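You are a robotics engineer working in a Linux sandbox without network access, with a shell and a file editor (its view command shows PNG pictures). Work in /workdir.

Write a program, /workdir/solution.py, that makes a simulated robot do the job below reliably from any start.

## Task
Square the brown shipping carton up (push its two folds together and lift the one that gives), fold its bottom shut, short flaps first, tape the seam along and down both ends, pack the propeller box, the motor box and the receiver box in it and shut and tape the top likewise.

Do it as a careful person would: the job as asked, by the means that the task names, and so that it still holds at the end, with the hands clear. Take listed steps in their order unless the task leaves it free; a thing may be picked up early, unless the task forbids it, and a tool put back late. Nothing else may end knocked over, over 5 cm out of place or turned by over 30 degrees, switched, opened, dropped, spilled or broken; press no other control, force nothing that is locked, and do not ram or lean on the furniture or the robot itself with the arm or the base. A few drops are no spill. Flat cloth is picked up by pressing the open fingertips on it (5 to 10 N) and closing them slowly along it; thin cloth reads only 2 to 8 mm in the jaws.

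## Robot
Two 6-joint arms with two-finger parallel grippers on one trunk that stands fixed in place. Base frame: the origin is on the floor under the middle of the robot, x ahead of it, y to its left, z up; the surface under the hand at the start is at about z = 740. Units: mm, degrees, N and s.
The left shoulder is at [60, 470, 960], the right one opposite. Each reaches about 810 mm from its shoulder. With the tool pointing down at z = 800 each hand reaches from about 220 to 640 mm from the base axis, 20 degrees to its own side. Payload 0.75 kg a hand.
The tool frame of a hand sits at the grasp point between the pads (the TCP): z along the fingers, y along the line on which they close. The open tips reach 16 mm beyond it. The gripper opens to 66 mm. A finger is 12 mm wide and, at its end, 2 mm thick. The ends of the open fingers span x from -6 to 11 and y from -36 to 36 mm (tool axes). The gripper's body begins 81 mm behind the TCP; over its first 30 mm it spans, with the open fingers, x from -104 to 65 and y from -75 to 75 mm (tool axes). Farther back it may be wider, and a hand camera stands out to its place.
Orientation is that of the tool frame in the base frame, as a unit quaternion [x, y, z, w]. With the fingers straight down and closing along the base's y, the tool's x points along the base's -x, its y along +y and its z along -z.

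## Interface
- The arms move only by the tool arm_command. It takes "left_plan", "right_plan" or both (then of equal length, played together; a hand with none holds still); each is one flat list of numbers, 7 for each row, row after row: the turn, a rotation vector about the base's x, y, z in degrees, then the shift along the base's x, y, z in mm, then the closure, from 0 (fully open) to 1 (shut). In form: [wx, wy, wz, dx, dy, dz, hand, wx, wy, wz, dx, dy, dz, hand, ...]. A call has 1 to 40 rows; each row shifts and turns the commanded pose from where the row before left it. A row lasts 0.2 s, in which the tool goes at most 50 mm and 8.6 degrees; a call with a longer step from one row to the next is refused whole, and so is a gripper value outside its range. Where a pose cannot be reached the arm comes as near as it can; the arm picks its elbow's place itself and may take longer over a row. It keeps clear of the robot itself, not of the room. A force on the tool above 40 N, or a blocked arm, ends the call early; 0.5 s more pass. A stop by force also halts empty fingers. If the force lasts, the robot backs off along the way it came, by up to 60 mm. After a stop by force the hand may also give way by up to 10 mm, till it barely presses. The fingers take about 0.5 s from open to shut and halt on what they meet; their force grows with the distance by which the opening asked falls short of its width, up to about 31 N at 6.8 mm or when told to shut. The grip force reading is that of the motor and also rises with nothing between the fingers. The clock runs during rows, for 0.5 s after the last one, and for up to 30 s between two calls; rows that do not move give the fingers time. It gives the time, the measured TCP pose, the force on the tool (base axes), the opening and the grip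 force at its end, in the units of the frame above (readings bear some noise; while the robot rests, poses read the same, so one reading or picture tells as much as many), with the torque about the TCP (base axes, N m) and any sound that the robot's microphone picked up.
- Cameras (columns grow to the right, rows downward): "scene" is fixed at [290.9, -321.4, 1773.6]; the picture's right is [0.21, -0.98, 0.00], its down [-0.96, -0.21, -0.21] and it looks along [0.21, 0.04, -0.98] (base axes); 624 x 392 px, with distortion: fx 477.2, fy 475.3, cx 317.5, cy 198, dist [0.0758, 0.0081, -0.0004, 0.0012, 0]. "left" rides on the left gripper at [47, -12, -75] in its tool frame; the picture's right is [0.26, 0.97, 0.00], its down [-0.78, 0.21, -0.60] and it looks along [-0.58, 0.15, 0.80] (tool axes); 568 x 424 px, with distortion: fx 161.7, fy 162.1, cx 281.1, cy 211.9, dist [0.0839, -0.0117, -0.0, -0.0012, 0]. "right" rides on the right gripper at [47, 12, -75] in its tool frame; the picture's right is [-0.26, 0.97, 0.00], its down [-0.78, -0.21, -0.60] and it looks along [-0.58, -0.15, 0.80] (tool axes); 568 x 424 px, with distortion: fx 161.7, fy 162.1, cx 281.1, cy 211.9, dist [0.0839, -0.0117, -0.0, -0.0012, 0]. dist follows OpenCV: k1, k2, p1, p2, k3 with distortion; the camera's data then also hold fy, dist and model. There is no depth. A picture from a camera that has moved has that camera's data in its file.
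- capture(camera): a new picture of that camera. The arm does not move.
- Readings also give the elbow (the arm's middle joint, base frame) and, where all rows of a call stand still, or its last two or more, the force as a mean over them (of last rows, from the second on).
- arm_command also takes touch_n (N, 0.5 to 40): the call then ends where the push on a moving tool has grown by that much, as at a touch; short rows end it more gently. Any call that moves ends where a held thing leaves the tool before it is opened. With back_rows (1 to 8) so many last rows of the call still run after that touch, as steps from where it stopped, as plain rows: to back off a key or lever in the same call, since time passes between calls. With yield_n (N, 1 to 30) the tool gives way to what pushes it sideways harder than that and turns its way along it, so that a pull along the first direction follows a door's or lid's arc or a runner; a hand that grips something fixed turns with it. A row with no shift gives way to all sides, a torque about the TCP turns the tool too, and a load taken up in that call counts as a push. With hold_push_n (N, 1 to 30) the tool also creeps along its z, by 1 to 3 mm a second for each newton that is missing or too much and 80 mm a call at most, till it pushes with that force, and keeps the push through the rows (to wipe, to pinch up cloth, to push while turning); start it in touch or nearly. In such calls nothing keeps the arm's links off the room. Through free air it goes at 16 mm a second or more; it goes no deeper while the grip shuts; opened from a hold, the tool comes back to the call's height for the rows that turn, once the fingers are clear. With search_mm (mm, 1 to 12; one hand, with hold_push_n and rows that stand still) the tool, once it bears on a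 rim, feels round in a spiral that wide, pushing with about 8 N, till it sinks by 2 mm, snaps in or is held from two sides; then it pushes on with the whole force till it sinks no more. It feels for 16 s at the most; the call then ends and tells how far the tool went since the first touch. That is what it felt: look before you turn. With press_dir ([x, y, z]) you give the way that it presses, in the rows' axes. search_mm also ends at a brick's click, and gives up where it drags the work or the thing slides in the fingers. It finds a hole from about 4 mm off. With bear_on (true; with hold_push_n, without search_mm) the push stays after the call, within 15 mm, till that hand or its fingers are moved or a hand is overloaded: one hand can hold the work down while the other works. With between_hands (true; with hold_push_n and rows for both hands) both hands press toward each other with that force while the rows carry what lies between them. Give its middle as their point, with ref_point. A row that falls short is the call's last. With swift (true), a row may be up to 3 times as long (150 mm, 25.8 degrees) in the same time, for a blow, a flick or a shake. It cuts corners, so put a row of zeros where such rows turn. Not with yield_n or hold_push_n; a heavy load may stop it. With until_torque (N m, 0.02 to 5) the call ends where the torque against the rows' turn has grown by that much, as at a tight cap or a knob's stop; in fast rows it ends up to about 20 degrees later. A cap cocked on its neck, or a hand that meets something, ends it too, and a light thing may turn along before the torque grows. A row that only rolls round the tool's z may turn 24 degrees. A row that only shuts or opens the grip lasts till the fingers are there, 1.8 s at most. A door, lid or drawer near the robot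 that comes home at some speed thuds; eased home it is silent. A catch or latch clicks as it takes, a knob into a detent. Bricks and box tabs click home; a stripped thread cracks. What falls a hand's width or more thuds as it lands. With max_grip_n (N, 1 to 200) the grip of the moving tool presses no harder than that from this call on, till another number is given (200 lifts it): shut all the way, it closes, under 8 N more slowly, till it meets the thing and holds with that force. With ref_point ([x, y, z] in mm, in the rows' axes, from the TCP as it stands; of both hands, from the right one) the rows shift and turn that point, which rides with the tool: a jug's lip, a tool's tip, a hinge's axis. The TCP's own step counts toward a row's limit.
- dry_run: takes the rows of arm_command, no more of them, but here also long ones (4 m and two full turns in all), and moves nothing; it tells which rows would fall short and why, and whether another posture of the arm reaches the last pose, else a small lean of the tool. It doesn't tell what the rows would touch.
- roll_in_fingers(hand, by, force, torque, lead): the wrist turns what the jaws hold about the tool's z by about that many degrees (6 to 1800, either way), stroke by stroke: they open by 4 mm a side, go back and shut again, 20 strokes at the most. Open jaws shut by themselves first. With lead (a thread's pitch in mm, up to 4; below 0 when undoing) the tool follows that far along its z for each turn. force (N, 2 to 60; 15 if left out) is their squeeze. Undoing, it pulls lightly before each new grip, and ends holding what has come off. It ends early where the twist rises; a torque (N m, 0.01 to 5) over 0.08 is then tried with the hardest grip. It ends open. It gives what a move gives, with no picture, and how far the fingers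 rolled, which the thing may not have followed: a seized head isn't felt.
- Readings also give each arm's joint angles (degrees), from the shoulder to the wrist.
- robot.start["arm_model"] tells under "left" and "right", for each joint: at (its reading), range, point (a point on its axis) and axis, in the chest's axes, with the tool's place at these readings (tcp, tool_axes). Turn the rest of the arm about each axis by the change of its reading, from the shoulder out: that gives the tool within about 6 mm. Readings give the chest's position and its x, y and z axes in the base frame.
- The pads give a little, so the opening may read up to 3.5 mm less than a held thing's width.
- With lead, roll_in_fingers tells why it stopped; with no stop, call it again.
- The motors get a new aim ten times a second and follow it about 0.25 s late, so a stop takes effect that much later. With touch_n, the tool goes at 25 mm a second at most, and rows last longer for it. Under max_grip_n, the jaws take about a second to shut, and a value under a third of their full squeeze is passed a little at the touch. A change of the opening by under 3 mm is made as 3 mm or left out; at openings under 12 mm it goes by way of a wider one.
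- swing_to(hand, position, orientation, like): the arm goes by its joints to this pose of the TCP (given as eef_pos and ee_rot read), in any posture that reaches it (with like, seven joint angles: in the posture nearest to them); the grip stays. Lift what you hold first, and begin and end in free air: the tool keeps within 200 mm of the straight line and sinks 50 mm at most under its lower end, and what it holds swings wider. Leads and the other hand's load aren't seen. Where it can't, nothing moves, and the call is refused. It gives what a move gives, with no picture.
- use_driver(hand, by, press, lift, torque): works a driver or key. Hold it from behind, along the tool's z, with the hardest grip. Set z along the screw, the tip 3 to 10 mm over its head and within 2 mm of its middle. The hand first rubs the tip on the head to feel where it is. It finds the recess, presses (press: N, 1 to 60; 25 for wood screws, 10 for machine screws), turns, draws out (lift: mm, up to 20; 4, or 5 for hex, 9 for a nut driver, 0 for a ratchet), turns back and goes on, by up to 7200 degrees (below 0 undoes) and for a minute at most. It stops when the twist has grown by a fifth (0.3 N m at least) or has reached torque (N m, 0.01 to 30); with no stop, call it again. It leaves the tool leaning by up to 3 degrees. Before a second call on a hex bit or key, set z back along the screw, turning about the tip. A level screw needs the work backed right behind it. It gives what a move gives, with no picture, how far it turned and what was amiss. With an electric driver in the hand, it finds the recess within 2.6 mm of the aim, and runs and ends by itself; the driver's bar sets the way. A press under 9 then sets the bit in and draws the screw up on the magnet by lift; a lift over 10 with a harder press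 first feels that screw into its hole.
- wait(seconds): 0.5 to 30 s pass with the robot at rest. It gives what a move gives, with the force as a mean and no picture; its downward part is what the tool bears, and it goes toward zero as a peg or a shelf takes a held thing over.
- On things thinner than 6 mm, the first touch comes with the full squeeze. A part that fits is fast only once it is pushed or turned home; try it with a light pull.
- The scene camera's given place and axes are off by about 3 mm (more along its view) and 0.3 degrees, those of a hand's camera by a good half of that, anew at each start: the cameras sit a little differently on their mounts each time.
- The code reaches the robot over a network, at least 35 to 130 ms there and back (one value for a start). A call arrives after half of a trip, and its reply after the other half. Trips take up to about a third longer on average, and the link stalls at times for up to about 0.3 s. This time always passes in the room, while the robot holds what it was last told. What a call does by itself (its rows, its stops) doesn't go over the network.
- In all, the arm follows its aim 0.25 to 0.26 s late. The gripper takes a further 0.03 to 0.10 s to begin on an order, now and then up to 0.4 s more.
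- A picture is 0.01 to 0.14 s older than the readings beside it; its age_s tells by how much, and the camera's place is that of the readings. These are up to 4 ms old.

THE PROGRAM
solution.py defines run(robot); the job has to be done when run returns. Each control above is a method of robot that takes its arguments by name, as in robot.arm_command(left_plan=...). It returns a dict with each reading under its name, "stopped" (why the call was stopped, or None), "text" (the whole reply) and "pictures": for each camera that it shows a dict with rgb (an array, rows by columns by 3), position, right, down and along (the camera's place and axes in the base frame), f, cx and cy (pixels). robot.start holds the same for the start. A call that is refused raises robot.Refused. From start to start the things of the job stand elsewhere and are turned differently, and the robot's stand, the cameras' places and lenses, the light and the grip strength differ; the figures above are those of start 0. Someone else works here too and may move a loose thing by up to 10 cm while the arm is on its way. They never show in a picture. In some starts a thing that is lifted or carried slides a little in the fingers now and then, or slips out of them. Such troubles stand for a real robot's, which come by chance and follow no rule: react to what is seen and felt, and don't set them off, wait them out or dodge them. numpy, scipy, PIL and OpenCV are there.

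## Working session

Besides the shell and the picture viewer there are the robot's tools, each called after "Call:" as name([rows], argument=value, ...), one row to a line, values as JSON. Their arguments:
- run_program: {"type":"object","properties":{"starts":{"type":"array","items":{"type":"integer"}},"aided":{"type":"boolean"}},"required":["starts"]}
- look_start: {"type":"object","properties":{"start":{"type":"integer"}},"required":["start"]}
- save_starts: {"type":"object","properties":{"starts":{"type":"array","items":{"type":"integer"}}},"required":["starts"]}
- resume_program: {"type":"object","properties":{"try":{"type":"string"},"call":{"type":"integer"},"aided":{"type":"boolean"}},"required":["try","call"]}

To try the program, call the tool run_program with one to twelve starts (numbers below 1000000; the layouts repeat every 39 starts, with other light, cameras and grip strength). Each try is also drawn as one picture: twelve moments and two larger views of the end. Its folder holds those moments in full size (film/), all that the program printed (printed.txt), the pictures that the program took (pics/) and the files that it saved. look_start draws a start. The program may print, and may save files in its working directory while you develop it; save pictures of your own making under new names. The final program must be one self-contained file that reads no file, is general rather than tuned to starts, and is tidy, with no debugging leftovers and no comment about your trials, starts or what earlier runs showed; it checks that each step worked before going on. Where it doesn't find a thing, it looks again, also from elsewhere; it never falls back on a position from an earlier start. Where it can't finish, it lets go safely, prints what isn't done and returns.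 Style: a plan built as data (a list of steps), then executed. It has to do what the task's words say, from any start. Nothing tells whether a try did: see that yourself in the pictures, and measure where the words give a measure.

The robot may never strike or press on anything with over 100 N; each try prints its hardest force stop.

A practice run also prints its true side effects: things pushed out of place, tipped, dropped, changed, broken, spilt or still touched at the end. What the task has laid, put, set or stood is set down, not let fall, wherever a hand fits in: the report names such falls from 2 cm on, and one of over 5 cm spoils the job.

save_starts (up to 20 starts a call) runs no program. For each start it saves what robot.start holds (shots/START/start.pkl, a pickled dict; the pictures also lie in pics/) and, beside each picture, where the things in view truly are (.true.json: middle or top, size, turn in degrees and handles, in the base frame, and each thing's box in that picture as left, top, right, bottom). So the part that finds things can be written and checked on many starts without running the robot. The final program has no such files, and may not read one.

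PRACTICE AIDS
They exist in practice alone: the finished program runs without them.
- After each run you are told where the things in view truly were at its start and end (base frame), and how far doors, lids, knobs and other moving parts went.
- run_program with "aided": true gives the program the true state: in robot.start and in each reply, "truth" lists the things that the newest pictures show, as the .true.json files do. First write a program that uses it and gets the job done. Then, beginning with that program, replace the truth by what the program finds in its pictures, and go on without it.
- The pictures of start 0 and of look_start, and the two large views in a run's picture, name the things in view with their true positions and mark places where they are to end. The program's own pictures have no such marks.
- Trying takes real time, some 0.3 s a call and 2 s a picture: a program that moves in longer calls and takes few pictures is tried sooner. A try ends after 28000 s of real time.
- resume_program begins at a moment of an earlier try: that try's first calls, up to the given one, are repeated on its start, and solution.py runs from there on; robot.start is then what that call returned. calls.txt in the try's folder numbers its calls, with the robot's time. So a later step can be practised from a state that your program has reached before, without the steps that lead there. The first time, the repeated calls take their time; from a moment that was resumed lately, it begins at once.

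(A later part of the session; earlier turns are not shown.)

Call:
resume_program(try="034_start31", call=16, aided=true)

```text
start 31: the program ran to its end; ended at 60 s after 47 calls; force stops 0; side effects: none; picture: runs/035_start31/film.png
truly, at the start (base frame, mm): brown shipping carton middle [416.0, -46.0, 742.0], turned -87.0 degrees; propeller box middle [431.0, 207.0, 757.0], turned -108.0 degrees; brown shipping carton inside top [371.0, -48.0, 828.0], turned -87.0 degrees; motor box middle [327.0, 258.0, 760.0], turned 94.0 degrees; receiver box middle [642.0, 177.0, 755.0], turned 137.0 degrees; brown shipping carton left bottom flap middle [324.0, -15.0, 749.0], turned to 0.0 degrees (shut 90.0, open 0.0); brown shipping carton front bottom flap middle [322.0, -50.0, 742.0], turned to 0.0 degrees (shut 90.0, open 0.0); brown shipping carton left wall middle [414.0, -11.0, 749.0], turned to 2.0 degrees (shut 90.0, open 0.0); brown shipping carton back bottom flap middle [330.0, -220.0, 752.0], turned to 0.0 degrees (shut 90.0, open 0.0); brown shipping carton left top flap middle [504.0, -6.0, 749.0], turned to 0.0 degrees (shut 90.0, open 0.0); brown shipping carton back wall middle [424.0, -215.0, 752.0], turned to 178.0 degrees (shut 90.0, open 0.0); brown shipping carton front top flap middle [510.0, -41.0, 742.0], turned to 0.0 degrees (shut 90.0, open 0.0); brown shipping carton back top flap middle [518.0, -211.0, 752.0], turned to 0.0 degrees (shut 90.0, open 0.0)
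truly, at the end (base frame, mm): brown shipping carton middle [426.0, -45.0, 742.0], turned -84.0 degrees; propeller box middle [431.0, 207.0, 757.0], turned -108.0 degrees; brown shipping carton inside top [381.0, -49.0, 829.0], turned -84.0 degrees; motor box middle [327.0, 258.0, 760.0], turned 94.0 degrees; receiver box middle [642.0, 177.0, 755.0], turned 137.0 degrees; brown shipping carton back wall middle [443.0, -214.0, 752.0], turned to 178.0 degrees (shut 90.0, open 0.0); brown shipping carton back bottom flap middle [350.0, -224.0, 751.0], turned to 0.2 degrees (shut 90.0, open 0.0); brown shipping carton left bottom flap middle [333.0, -19.0, 749.0], turned to 0.1 degrees (shut 90.0, open 0.0); brown shipping carton back top flap middle [536.0, -204.0, 752.0], turned to -1.1 degrees (shut 90.0, open 0.0); brown shipping carton front bottom flap middle [332.0, -55.0, 742.0], turned to -0.0 degrees (shut 90.0, open 0.0); brown shipping carton left wall middle [422.0, -10.0, 749.0], turned to 2.0 degrees (shut 90.0, open 0.0); brown shipping carton front top flap middle [519.0, -35.0, 743.0], turned to 1.1 degrees (shut 90.0, open 0.0); brown shipping carton left top flap middle [512.0, -1.0, 749.0], turned to -1.0 degrees (shut 90.0, open 0.0); red tape gun middle [443.0, -466.0, 769.0], turned 22.0 degrees; leaflet middle [783.0, -198.0, 873.0], turned -93.0 degrees
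truly, parts that move: brown shipping carton left bottom flap turns from 90 (shut) to 0 (open) degrees: 0 at the start, 0 to 0.1 on the way, 0.1 at the end; brown shipping carton front bottom flap turns from 90 (shut) to 0 (open) degrees: 0 at the start, 0 to 0 on the way, -0 at the end; brown shipping carton left wall turns from 90 (shut) to 0 (open) degrees: 2 at the start, 2 to 2 on the way, 2 at the end; brown shipping carton back bottom flap turns from 90 (shut) to 0 (open) degrees: 0 at the start, -11.4 to 0.2 on the way, 0.2 at the end; brown shipping carton left top flap turns from 90 (shut) to 0 (open) degrees: 0 at the start, -1.4 to 0 on the way, -1 at the end; brown shipping carton back wall turns from 90 (shut) to 0 (open) degrees: 178 at the start, 178 to 178 on the way, 178 at the end; brown shipping carton front top flap turns from 90 (shut) to 0 (open) degrees: 0 at the start, 0 to 1.8 on the way, 1.1 at the end; brown shipping carton back top flap turns from 90 (shut) to 0 (open) degrees: 0 at the start, -1.4 to 0 on the way, -1.1 at the end
```

```bash
cd /workdir; dev/L
```

```text
/workdir/runs/035_start31
== catch_flap
   blank [417.8 -44.6 -86.9] [416.0, -46.0, 742.0] -87.0
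[18 25s]  L p[437 -122 859] e[-1 1 -3] r[1 0 0] F[-9 12 1] w66 R p[308 -227 878] e[1 0 -2] r[-1 0 0] F[-4 -5 1] w66
[19 26s]  L p[438 -122 779] e[0 0 -3] r[0 0 0] F[-8 9 5] w66 R p[307 -227 780] e[0 0 1] r[0 0 0] F[1 1 4] w66
[20 27s]  L p[439 -122 778] e[1 0 -3] r[0 0 0] F[6 -8 -4] w66
[21 28s]  L p[436 -121 774] e[-2 2 -7] r[0 1 0] F[7 -11 -7] w66
[22 29s]  L p[441 -126 770] e[4 -3 13] r[-1 -1 0] F[-6 8 8] w66 R p[307 -227 772] e[0 0 2] r[0 0 1] F[-4 -3 13] w66
    truth [416.0, -46.0, 742.0] -87.0 0 BW=178 LW=2
[24 31s]  R p[321 -226 775] e[-1 0 -1] r[0 0 0] F[-6 -4 3] w66
    truth [417.0, -45.0, 742.0] -87.0 0 BW=178 LW=2
[26 32s]  R p[322 -226 788] e[0 -1 -1] r[0 0 0] F[1 2 -7] w66
    truth [419.0, -45.0, 742.0] -86.0 0 BBF=-4 BW=178 LW=2
[28 33s]  R p[328 -229 803] e[-2 -4 -6] r[-1 0 0] F[-1 0 -11] w66
    truth [420.0, -47.0, 743.0] -85.0 2 BBF=-11 fTF=2 BW=178 LW=2
[30 35s]  R p[344 -225 822] e[1 -1 -2] r[0 0 0] F[0 -1 -7] w66
    truth [426.0, -45.0, 742.0] -84.0 0 BW=178 LW=2
[32 36s]  R p[361 -224 833] e[0 -1 -2] r[0 0 0] F[-1 -2 -5] w66
    truth [426.0, -45.0, 742.0] -84.0 0 BW=178 LW=2
[34 37s]  R p[378 -222 838] e[0 0 -2] r[0 0 0] F[-6 -5 1] w66
    truth [426.0, -45.0, 742.0] -84.0 0 BW=178 LW=2
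[36 39s]  R p[349 -224 821] e[1 0 -2] r[0 0 0] F[6 6 -5] w0
    truth [426.0, -45.0, 742.0] -84.0 0 BW=178 LW=2
   saved 38
== pull_open
[39 40s]  L p[420 -81 867] e[0 0 1] r[0 0 0] F[7 -10 -4] w66
[40 44s]  L p[157 -24 1029] e[0 0 4] r[-1 1 0] F[0 -11 0] w36
[41 46s]  R p[316 -178 958] e[2 -2 -2] r[0 0 0] F[-5 -6 -2] w0
[42 47s]  R p[315 -176 959] e[1 0 -2] r[0 0 0] F[0 0 -6] w0
[43 48s]  L p[220 -66 972] e[2 1 7] r[-1 0 0] F[0 9 0] w36
[44 49s]  L p[219 -68 967] e[0 -1 1] r[0 0 0] F[0 1 3] w36
    truth BW=178 LW=2
[48 51s]  L p[253 -93 932] e[0 -2 0] r[0 0 0] F[-2 10 2] w36
    truth [426.0, -45.0, 742.0] -84.0 0 BW=178 LW=2
[50 52s]  L p[254 -91 930] e[0 1 -1] r[1 0 0] F[0 -6 -1] w0
    truth [426.0, -45.0, 742.0] -84.0 0 BW=178 LW=2
[52 54s]  L p[244 -83 940] e[-1 0 -7] r[1 0 0] F[1 -12 -3] w0 R p[312 -170 984] e[1 0 -2] r[0 0 0] F[0 0 -5] w0
    truth [426.0, -45.0, 742.0] -84.0 0 BW=178 LW=2
[54 55s]  L p[238 -76 955] e[-1 0 -6] r[1 0 0] F[1 -12 -2] w0 R p[317 -165 1009] e[1 -2 -1] r[0 0 0] F[-5 -7 -3] w0
    truth [426.0, -45.0, 742.0] -84.0 0 BW=178 LW=2
[56 56s]  L p[233 -71 975] e[-1 0 -5] r[0 0 0] F[-1 -1 -6] w0 R p[339 -161 1031] e[-1 -1 0] r[0 0 0] F[-7 -6 -4] w0
    truth [426.0, -45.0, 742.0] -84.0 0 BW=178 LW=2
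[58 57s]  L p[230 -68 989] e[-1 0 -4] r[0 0 0] F[-2 5 -3] w0 R p[362 -162 1035] e[0 -1 -2] r[0 0 0] F[-9 -7 -4] w0
    truth [426.0, -45.0, 742.0] -84.0 0 BW=178 LW=2
[60 59s]  L p[231 -64 1002] e[-1 1 -1] r[0 0 0] F[-4 10 -3] w0 R p[391 -162 1023] e[0 -1 -1] r[0 0 0] F[-9 -7 -4] w0
    truth [426.0, -45.0, 742.0] -84.0 0 BW=178 LW=2
[62 60s]  L p[231 -65 1007] e[0 1 0] r[0 0 0] F[-6 12 -3] w0 R p[412 -161 1004] e[0 1 1] r[0 -1 0] F[-8 -4 -1] w0
    truth [426.0, -45.0, 742.0] -84.0 0 BW=178 LW=2
   saved 63
```

```bash
cd /workdir; ls; ls dev; wc -l dev/*.py; cat solution.py; cat dev/core.py
```

```text
dev
pics
runs
shots
solution.py
start0
v
L
V
__pycache__
core.py
crop.py
eye.py
fric.py
geo.py
job.py
lay.py
lib.py
mo.py
mont.py
ortho.py
rig.py
  246 dev/core.py
   12 dev/crop.py
  318 dev/eye.py
   29 dev/fric.py
   15 dev/geo.py
  111 dev/job.py
   12 dev/lay.py
  161 dev/lib.py
  106 dev/mo.py
   10 dev/mont.py
   16 dev/ortho.py
   91 dev/rig.py
 1127 total
import sys; sys.path.insert(0,'/workdir/dev')
from rig import *; from job import *
def run(robot):
    play(robot,Job,['catch_flap','pull_open'],'034_start31/16.pkl')
import math

import cv2
import numpy as np
from scipy.optimize import least_squares
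from scipy.spatial.transform import Rotation

A = np.array
X, Y, Z = np.eye(3)
norm = np.linalg.norm
TABLE = 740.0
HANDS = ("left", "right")


class Trouble(Exception):
    """A step did not work."""


# ---------------------------------------------------------------- geometry

def unit(v):
    return A(v, float) / norm(v)


def level(v):
    return unit(v * A([1, 1, 0]))


def cs(deg):
    return math.cos(math.radians(deg)), math.sin(math.radians(deg))


def wrap(deg, period=360):
    return (deg + period / 2) % period - period / 2


def turn(vector):
    return Rotation.from_rotvec(np.radians(vector)).as_matrix()


def rotvec(R):
    return np.degrees(Rotation.from_matrix(R).as_rotvec())


def heading(deg):
    return A([*cs(deg), 0])


def bearing(v):
    return math.degrees(math.atan2(v[1], v[0]))


def at(p, z):
    return A([p[0], p[1], z], float)


def tool(z, y):
    """Tool axes with the fingers along z, closing as nearly as possible along y."""
    z = unit(z)
    y = unit(y - z * (y @ z))
    return np.column_stack([np.cross(y, z), y, z])


def lowest(R, width=66):
    """How far the fingertips reach below the grasp point."""
    return -min(R[2] @ [x, y * (width / 2 + 3), 16] for x in (-3, 10) for y in (-1, 1))


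def leaning(toward, lean, y):
    """Tool axes that point down, the tips swung by lean toward a level direction."""
    k, s = cs(lean)
    return tool(s * toward - k * Z, y)


# ---------------------------------------------------------------- arms

SHOULDER = {"left": A([60, 470, 960.0]), "right": A([60, -470, 960.0])}
UPPER_ARM, FOREARM, HAND, TIP, SPAN = A([59.5, 0, 300]), 300.0, 199.8, 16.0, 66.0
LIMITS = A([[-175, -104, 2, -175, -105, -175], [175, 70, 178, 175, 126, 175]])
FRICTION = A([0.12, 0.58, 0.47, 0.22, 0.25, 0.18])
SAG = A([0, 0.7, 0.5, 0, 0, 0])


def forward(hand, q):
    upper = turn(Z * q[0]) @ turn(Y * q[1])
    fore = upper @ turn(Y * q[2])
    R = fore @ turn(Z * q[3]) @ turn(Y * q[4]) @ turn(Z * q[5])
    return SHOULDER[hand] + upper @ UPPER_ARM + FOREARM * fore[:, 2] + HAND * R[:, 2], R


def inverse(hand, p, R, near=None):
    """Joint angles for a pose (wrist bent down, or nearest to near); None if out of reach."""
    w = p - HAND * R[:, 2] - SHOULDER[hand]
    d, up = norm(w), norm(UPPER_ARM)
    if not 100 < d < up + FOREARM - 1:
        return None
    crank = math.atan2(UPPER_ARM[0], UPPER_ARM[2])
    pitch = math.atan2(norm(w[:2]), w[2]) - math.acos((up ** 2 + d * d - FOREARM ** 2) / (2 * up * d))
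    elbow = math.pi - math.acos((up ** 2 + FOREARM ** 2 - d * d) / (2 * up * FOREARM))
    arm = np.degrees([math.atan2(w[1], w[0]), pitch - crank, elbow + crank])
    M = (turn(Z * arm[0]) @ turn(Y * (arm[1] + arm[2]))).T @ R
    wrist = np.degrees([math.atan2(M[1, 2], M[0, 2]), math.acos(np.clip(M[2, 2], -1, 1)),
                        math.atan2(M[2, 1], -M[2, 0])])
    flipped = wrap(wrist * [1, -1, 1] + [180, 0, 180])
    if near is not None and abs(wrap(flipped - near[3:])).sum() < abs(wrap(wrist - near[3:])).sum():
        wrist = flipped
    return np.r_[arm, wrist]


def ease(hand, p, R):
    """Degrees by which a pose keeps clear of the joint limits and of a straight wrist."""
    q = inverse(hand, p, R)
    if q is None:
        return -99
    return min(*(q - LIMITS[0]), *(LIMITS[1] - q), q[2] - 25, q[4] - 8, 150 - abs(q[3]))


class Arm:
    """One arm: its readings, and the rows that lead it to a pose despite sag and joint friction."""

    def __init__(self, hand, reply):
        self.hand, self.offset = hand, np.zeros(6)
        self.read(reply)
        self.sag, self.side, self.grip = SAG.copy(), np.zeros(6), 0.0
        self.command = forward(hand, self.q - SAG)
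        self.aim, self.goal = self.q, (self.p, self.R)

    def read(self, reply):
        hand = self.hand
        self.width, self.force = reply[hand + "_width"], A(reply[hand + "_wrist_force"])
        joints = A(reply[hand + "_joint angles"])[[0, 1, 3, 4, 5, 6]]
        if hand == "left":
            joints = joints * [-1, 1, 1, -1, 1, -1]
        q = inverse(hand, A(reply[hand + "_eef_pos"]), Rotation.from_quat(reply[hand + "_ee_rot"]).as_matrix(), joints)
        self.q = (joints if q is None else q) + self.offset
        self.p, self.R = forward(hand, self.q)

    def correct(self, by):
        """Take into account that the joints truly stand by this much beyond their readings."""
        self.offset, self.q, self.aim = self.offset + by, self.q + by, self.aim + by
        self.goal = self.p, self.R = forward(self.hand, self.q)

    def solve(self, p, R, near):
        q = inverse(self.hand, p, R, near)
        if q is None or (q < LIMITS[0]).any() or (q > LIMITS[1]).any():
            raise Trouble(f"the {self.hand} hand cannot reach {p.round()}")
        return q

    def line(self, q0, p, R, steps):
        """Joint angles along the straight way from q0 to a pose."""
        p0, R0 = forward(self.hand, q0)
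        way = [q0]
        for t in np.arange(1, steps + 1) / steps:
            way.append(self.solve(p0 + t * (p - p0), turn(t * rotvec(R @ R0.T)) @ R0, way[-1]))
            if abs(way[-1] - way[-2]).max() > 60:
                raise Trouble(f"the {self.hand} wrist would whip round near {p.round()}")
        return way[1:]

    def row(self, q, grip):
        self.side = np.clip(self.side + (q - self.aim) / 0.08, -1, 1)
        self.aim, self.grip = q, grip
        (p0, R0), (p, R) = self.command, forward(self.hand, q - self.offset - self.sag + FRICTION * self.side)
        self.command = p, R
        return [*rotvec(R @ R0.T), *(p - p0), grip]

    def learn(self):
        """After a move through free air: take what is left of the error for sag."""
        gain = 0.5 if norm(self.p - self.goal[0]) < 6 else 0.85
        self.sag += gain * wrap(self.q - self.aim) * (abs(self.side) > 0.9)
        if abs(self.q[4]) < 15:
            self.sag[[3, 5]] = 0
        self.aim = self.q

    def halt(self):
        self.command, self.goal = forward(self.hand, self.q - self.offset), (self.p, self.R)
        self.aim, self.side = self.q, np.zeros(6)


class Body:
    """Both arms. A waypoint is (position, axes, closure); None keeps what the one before had."""

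    def __init__(self, robot):
        self.robot = robot
        self.arms = {hand: Arm(hand, robot.start) for hand in HANDS}

    def __getitem__(self, hand):
        return self.arms[hand]

    def rows(self, plans, speed, by_joints):
        count = max(map(len, plans.values()))
        state = {hand: (self[hand].aim, *self[hand].goal, self[hand].grip) for hand in plans}
        ways = {hand: [] for hand in plans}
        for i in range(count):
            targets, steps = {}, 1
            for hand, plan in plans.items():
                q0, *old = state[hand]
                new = (*plan[min(i, len(plan) - 1)], None, None)
                p, R, grip = targets[hand] = [o if n is None else n for o, n in zip(old, new)]
                poses = [forward(hand, q0), (p, R)]
                if by_joints:
                    poses = [forward(hand, q) for q in np.linspace(q0, self[hand].solve(p, R, None), 9)]
                for (p0, R0), (p1, R1) in zip(poses, poses[1:]):
                    need = max(norm(p1 - p0) / speed, norm(rotvec(R1 @ R0.T)) / min(6.5, 1.5 + speed / 4))
                    steps = max(steps, math.ceil(need * (len(poses) - 1) - 1e-3))
            for hand, (p, R, grip) in targets.items():
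                arm, q0 = self[hand], state[hand][0]
                way = np.linspace(q0, arm.solve(p, R, None), steps + 1)[1:] if by_joints else arm.line(q0, p, R, steps)
                ways[hand] += [(q, grip) for q in way]
                state[hand] = way[-1], p, R, grip
        for hand in plans:
            self[hand].goal = state[hand][1:3]
        return {hand: [self[hand].row(*step) for step in way] for hand, way in ways.items()}

    def move(self, speed=36, hold=0, by_joints=False, free=False, **plans):
        """Play waypoints at speed mm a row. Returns False if the robot stopped short."""
        rows = self.rows({h: p if isinstance(p, list) else [p] for h, p in plans.items()}, speed, by_joints)
        for hand in rows:
            rows[hand] += [[0] * 6 + [self[hand].grip]] * hold
        for first in range(0, len(rows[hand]), 40):
            reply = self.robot.arm_command(
                **{h + "_plan": [float(v) for row in r[first:first + 40] for v in row] for h, r in rows.items()})
            if reply["stopped"]:
                break
        for hand, arm in self.arms.items():
            arm.read(reply)
            if reply["stopped"]:
                arm.halt()
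            elif hand in rows and free:
                arm.learn()
        self.log(reply, plans)
        return not reply["stopped"]

    def log(self, reply, plans): pass

    def go(self, within=2.5, **how):
        """Move through free air and make up for what is left of the error."""
        if not self.move(free=True, **how):
            raise Trouble("a hand met something on its way")
        for _ in range(2):
            off = {h: (None,) for h in HANDS if h in how and norm(self[h].p - self[h].goal[0]) > within}
            if off:
                self.move(speed=3, free=True, **off)

    def shift(self, hand, by, grip=None):
        """The waypoint that lies by a step from the hand's last one."""
        return self[hand].goal[0] + by, None, grip
```

```bash
cd /workdir; cat dev/job.py; cat dev/rig.py; cat /tmp/f.py
```

```text
import sys; sys.path.insert(0,'/workdir/dev')
from eye import *

SIDE = {"left": 1, "right": -1}
AWAY = {hand: (A([250, 400 * SIDE[hand], 1040.0]), leaning(X, 10, Y)) for hand in HANDS}


def survey_poses(hand, middle, gaze, count=5):
    """Poses on the hand's own side that show it the flat carton, with the wrist set as differently as may be."""
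    rng, options = np.random.default_rng(0), []
    while len(options) < 40:
        p = rng.uniform([250, 140, 900], [390, 240, 990]) * [1, SIDE[hand], 1] + max(middle[1], -230) * Y
        toward = turn(Z * rng.uniform(-60, 60)) @ level(middle - SHOULDER[hand])
        R = leaning(toward, rng.uniform(0, 55), turn(Z * rng.uniform(-100, 100)) @ np.cross(Z, toward))
        if R @ gaze @ unit(middle - p) > 0.87 and ease(hand, p, R) > 12:
            options.append((inverse(hand, p, R), p, R))
    chosen = options[:1]
    while len(chosen) < count:
        chosen.append(max(options, key=lambda o: min(norm((o[0] - c[0]) * [2, 2, 2, 1, 2, 0.7]) for c in chosen)))
    return [pose[1:] for pose in sorted(chosen, key=lambda c: c[0][5])]


def flap_grip(hinge, axes, outward, bend, fan, reach):
    """Pose for pinching a long bottom flap; outward is +1 for the back one and -1 for the front one."""
    u, n, h = axes.T
    k, s = cs(bend)
    along, normal = -k * n + outward * s * h, s * n + outward * k * h
    k, s = cs(fan)
    return hinge + reach * along, tool(-k * along - outward * s * u, -normal)


class Job:
    BACK_AT, FRONT_AT, BACK_FAN, FRONT_FAN, REACH = 175, 88, 4, 28, 78

    def __init__(self, robot):
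        self.robot, self.body = robot, Body(robot)
        self.eyes = Eyes(robot, self.body)

    def see_blank(self):
        flat = find_blank(self.eyes.look())
        print('   blank', flat, self.robot.truth.get('c', {}).get('centre'), self.robot.truth.get('c', {}).get('yaw'))
        return flat

    def calibrate(self):
        body, eyes = self.body, self.eyes
        scene = eyes.look()
        flat = find_blank(scene)
        middle = at(flat, TABLE) + SHORT / 2 * heading(flat[2])
        shots = {hand: [] for hand in HANDS}
        for left, right in zip(*(survey_poses(hand, middle, eyes.mounts[hand][1][:, 2]) for hand in HANDS)):
            body.go(left=left, right=right, by_joints=True, within=99)
            for hand in HANDS:
                shots[hand].append((eyes.look(hand), body[hand].q))
        eyes.calibrate(scene, shots, flat)

    def opening_grips(self, middle, yaw, rise, angle, back_bend, front_bend):
        axes = carton_axes(yaw, rise)
        u, n, h = axes.T
        k, s = cs(angle)
        across = SHORT * (k * u + s * h)
        origin = at(middle - across / 2, TABLE + 2 + (HINGE_LONG + FLAP) * cs(rise)[1])
        hinge = origin - HINGE_LONG * n
        return (flap_grip(hinge + self.FRONT_AT * u + 2 * h, axes, -1, front_bend, self.FRONT_FAN, self.REACH),
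                flap_grip(hinge + (self.BACK_AT - SHORT) * u + across + 5 * h, axes, 1, back_bend, self.BACK_FAN, self.REACH))

    def catch_flap(self):
        body = self.body
        flat = self.see_blank()
        origin, axes = at(flat, TABLE), carton_axes(flat[2])
        u, n, _ = axes.T
        spot = origin + 90 * u + 20 * n + 13 * Z
        toward = level(spot - SHOULDER["left"] - 120 * X)
        hold = leaning(toward, 48, np.cross(Z, toward))
        spot = at(spot - TIP * hold[:, 2], spot[2] + lowest(hold))
        hinge = origin + self.BACK_AT * u - HINGE_LONG * n + 11 * Z
        R = flap_grip(hinge, axes, 1, 66, self.BACK_FAN, 0)[1]
        near_tip = TIP * R[:, 2] + SPAN / 2 * R[:, 1]
        start = at(hinge - (FLAP + 7) * n - near_tip, TABLE + lowest(R))
        body.go(left=(spot + 90 * Z, hold, 0), right=(start + 110 * Z, R, 0), by_joints=True, within=9)
        body.go(left=(spot + 10 * Z,), right=(start + 10 * Z,))
        body.move(left=(spot - 14 * Z,), right=(start,), speed=6)
        start[2] = body["right"].p[2]
        self.robot.tr('right')
        body.move(right=[(start + 2 * Z,), (start + 8 * n + 3.5 * Z,), (start + 15 * n + 5 * Z,)], speed=4)
        self.robot.tr('right')
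        for bend, depth in ((10, 6), (25, 8), (40, 12), (55, 16), (66, 20)):
            k, s = cs(bend)
            edge = hinge + FLAP * (s * Z - k * n)
            body.move(right=(edge + depth * R[:, 2] - near_tip + 4 * n,), speed=9)
            self.robot.tr('right')
        p, R = flap_grip(hinge, axes, 1, 68, self.BACK_FAN, self.REACH)
        body.move(right=(p, R, 1), speed=9, hold=2)
        self.robot.tr('right', 'scene')

    def pull_open(self):
        body = self.body
        body.move(left=body.shift("left", 70 * Z - 60 * body["left"].R[:, 2]))
        (p, R), back = self.opening_grips(A([345, -85, 0]), -88, 45, 2, 42, 0)
        body.go(left=(p - 150 * R[:, 2], R, 0.45), by_joints=True, within=9)
        body.go(right=back, speed=20)
        body.go(left=(p - 55 * R[:, 2], R, 0.45))
        self.robot.tr('left', 'right', 'scene')
        body.go(left=(p,), speed=12)
        self.robot.tr('left')
        body.move(left=(None, None, 1), hold=3)
        self.robot.tr('left')
        for stage in (((338, -82), -92, 50, 10, 35, 0), ((335, -80), -97, 55, 20, 30, 0), ((335, -80), -105, 64, 33, 27, 3), ((335, -80), -112, 72, 45, 25, 5), ((338, -75), -119, 82, 58, 22, 8),
                      ((340, -70), -125, 90, 70, 20, 10)):
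            front, back = self.opening_grips(at(stage[0], 0), *stage[1:])
            body.move(left=front, right=back, speed=12)
            self.robot.tr()
"""dev harness: logging, truth, resume, fake robot"""
import sys, os, pickle, traceback, time; sys.path.insert(0,'/workdir/dev')
import core
from core import *
import lib
np.set_printoptions(precision=1, suppress=True, linewidth=170)
def log(self,reply,plans):
    out=f"[{self.robot.n} {reply['time_s']:.0f}s] {(reply['stopped'] or '')[:60]}{[(k[:22],v) for k,v in reply.items() if 'reach' in k or 'short' in k or 'sound' in k or 'heard' in k] or ''}"
    for h in plans:
        a=self[h]; i=lambda v:' '.join('%.0f'%x for x in v)
        out+=f" {h[0].upper()} p[{i(a.p)}] e[{i(a.p-a.goal[0])}] r[{i(rotvec(a.R@a.goal[1].T))}] F[{i(a.force)}] w{a.width:.0f}"
    print(out.replace('-0 ','0 ').replace('-0]','0]'))
Body.log=log
class Count:
    def __init__(s,robot,n=0): s.r=robot; s.n=n; s.start=robot.start; s.Refused=robot.Refused; s.truth={}; s.note(s.start)
    def note(s,r):
        for t in r.get('truth',[]) or []: s.truth[t['name'].replace('brown shipping carton','c').strip()]=t
    def __getattr__(s,k):
        if k.startswith('__'): raise AttributeError(k)
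        def f(**kw):
            s.n+=1; r=getattr(s.r,k)(**kw); s.note(r); return r
        return f
    def __reduce__(s): return (int,(s.n,))
    def tr(s,*cams):
        if isinstance(s.r,Fake): return s.truth
        s.truth={}
        for c in cams or ('scene',): s.capture(camera=c)
        c=s.truth.get('c',{}); sh=lambda k:''.join(w[0] for w in k.split()).upper().replace('F','f',1) if k.startswith('front') else ''.join(w[0] for w in k.split()).upper()
        an={k[2:]:t['now'] for k,t in s.truth.items() if 'now' in t}
        print('    truth',*[c[k] for k in ('centre','yaw','tilt') if k in c],' '.join(f'{sh(k)}={v:.0f}' for k,v in sorted(an.items(),key=lambda kv:kv[0].split()[1:]+[kv[0]]) if abs(v)>1.5))
        for k in s.truth:
            if not k.startswith('c') and k not in ('red tape gun','leaflet','motor box','propeller box','receiver box'): print('    ',s.truth[k])
        return s.truth
class Fake:
    Refused=ValueError
    def __init__(s,start):
        s.start=pickle.load(open(f'/workdir/shots/{start}/start.pkl','rb')); s.t=0
        import lay; s.start['truth']=list(lay.load(start).values())
        s.q={h:Arm(h,s.start).q for h in HANDS}; s.cmd={h:forward(h,s.q[h]-SAG) for h in HANDS}; s.w={h:66 for h in HANDS}; s.clear=None
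        s.HP={h:{} for h in HANDS}
    def pts(s,h):
        w=int(s.w[h]/11+.5)*11
        if w not in s.HP[h]: s.HP[h][w]=lib.handpts(h,w)
        p,R=forward(h,s.q[h]); P=s.HP[h][w]; return p+P@R.T,P[:,2]<-12
    def reply(s):
        r={'stopped':None,'time_s':s.t,'pictures':s.start['pictures']}
        for h in HANDS:
            p,R=forward(h,s.q[h]); j=s.q[h]*([-1,1,1,-1,1,-1] if h=='left' else 1)
            r.update({h+'_eef_pos':p,h+'_ee_rot':Rotation.from_matrix(R).as_quat(),h+'_width':max(s.w[h],3.),h+'_wrist_force':[0,0,0],h+'_joint angles':np.insert(j,2,0)})
        return r
    def arm_command(s,**kw):
        pl={h:A(kw[h+'_plan']).reshape(-1,7) for h in HANDS if h+'_plan' in kw}; m=[999]*4; q6={h:999 for h in pl}
        for i in range(len(next(iter(pl.values())))):
            for h,P in pl.items():
                r=P[i]; assert norm(r[:3])<8.6 and norm(r[3:6])<50,r
                p,R=s.cmd[h]; s.cmd[h]=(p+r[3:6],turn(r[:3])@R); q=inverse(h,*s.cmd[h],s.q[h]); assert q is not None
                q=q+SAG; d=q-s.q[h]; s.q[h]=s.q[h]+np.sign(d)*np.maximum(abs(d)-FRICTION,0); s.w[h]=66*(1-r[6]); q6[h]=min(q6[h],abs(q[4]))
            (a,ua),(b,ub)=s.pts('left'),s.pts('right'); both=np.vstack([a[ua],b[ub]])
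            c=[lib.gap(a,b),np.maximum(both[:,0]-172,both[:,2]-835).min(),both[:,2].min()-740,999 if s.clear is None else lib.gap(both,s.clear)]
            m=np.minimum(m,c); s.t+=.2
        s.t+=.6
        print('        hh %.0f plat %.0f tab %.0f thing %.0f'%tuple(m),*[f'{h[0]}{s.q[h].round().astype(int)} q6>{q6[h]:.0f}' for h in pl])
        return s.reply()
    def capture(s,camera): return s.reply()
    def wait(s,seconds): s.t+=seconds; return s.reply()
def play(robot,Job,steps,state=None):
    """steps: list of (name, args...)"""
    if not isinstance(robot,Fake): sys.stdout=open('log.txt','w',buffering=1)
    if state:
        job=pickle.load(open('/workdir/runs/'+state,'rb')); rb=Count(robot,job.robot); job.robot=job.body.robot=job.eyes.robot=rb
    else: rb=Count(robot); job=Job(rb)
    for st in steps:
        st=st if isinstance(st,tuple) else (st,); name=st[0] if isinstance(st[0],str) else st[0].__name__
        print('==',name,*st[1:])
        try: getattr(job,st[0])(*st[1:]) if isinstance(st[0],str) else st[0](job,*st[1:])
        except Exception: print(traceback.format_exc()[-700:]); break
        if not isinstance(robot,Fake): pickle.dump(job,open(f'{rb.n}.pkl','wb')); print('   saved',rb.n)
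    return job
def draw(view,solids,error=np.zeros(6),found=None,sc=2):
    import eye
    im=cv2.resize(np.clip(view.rgb,0,255).astype(np.uint8)[:,:,::-1],None,fx=sc,fy=sc,interpolation=cv2.INTER_CUBIC)
    i,w,r=eye.rim(solids,4); P=np.einsum('ni,nij->nj',w,solids[i]); o=view.place+error[:3]
    ok=(eye.entry(solids,o,P-o)>0.995)&((P-o)@view.axes[:,2]>.4*norm(P-o,axis=1))
    for u in view.pixels(P[ok],error): cv2.circle(im,tuple(int(x) for x in (u+.5)*sc),0,(255,0,0),1)
    if found is not None:
        for u in found[1]: cv2.circle(im,tuple(int(x) for x in (u+.5)*sc),2,(0,0,255),-1)
    return im
def things(path):
    import json
    d=json.load(open(path)); d=d['things'] if isinstance(d,dict) else d
    return {t['name'].replace('brown shipping carton','c').strip():t for t in d}
import sys; sys.path.insert(0,'/workdir/dev')
from rig import *; from job import *
play(Fake(31),Job,sys.argv[1:])
```

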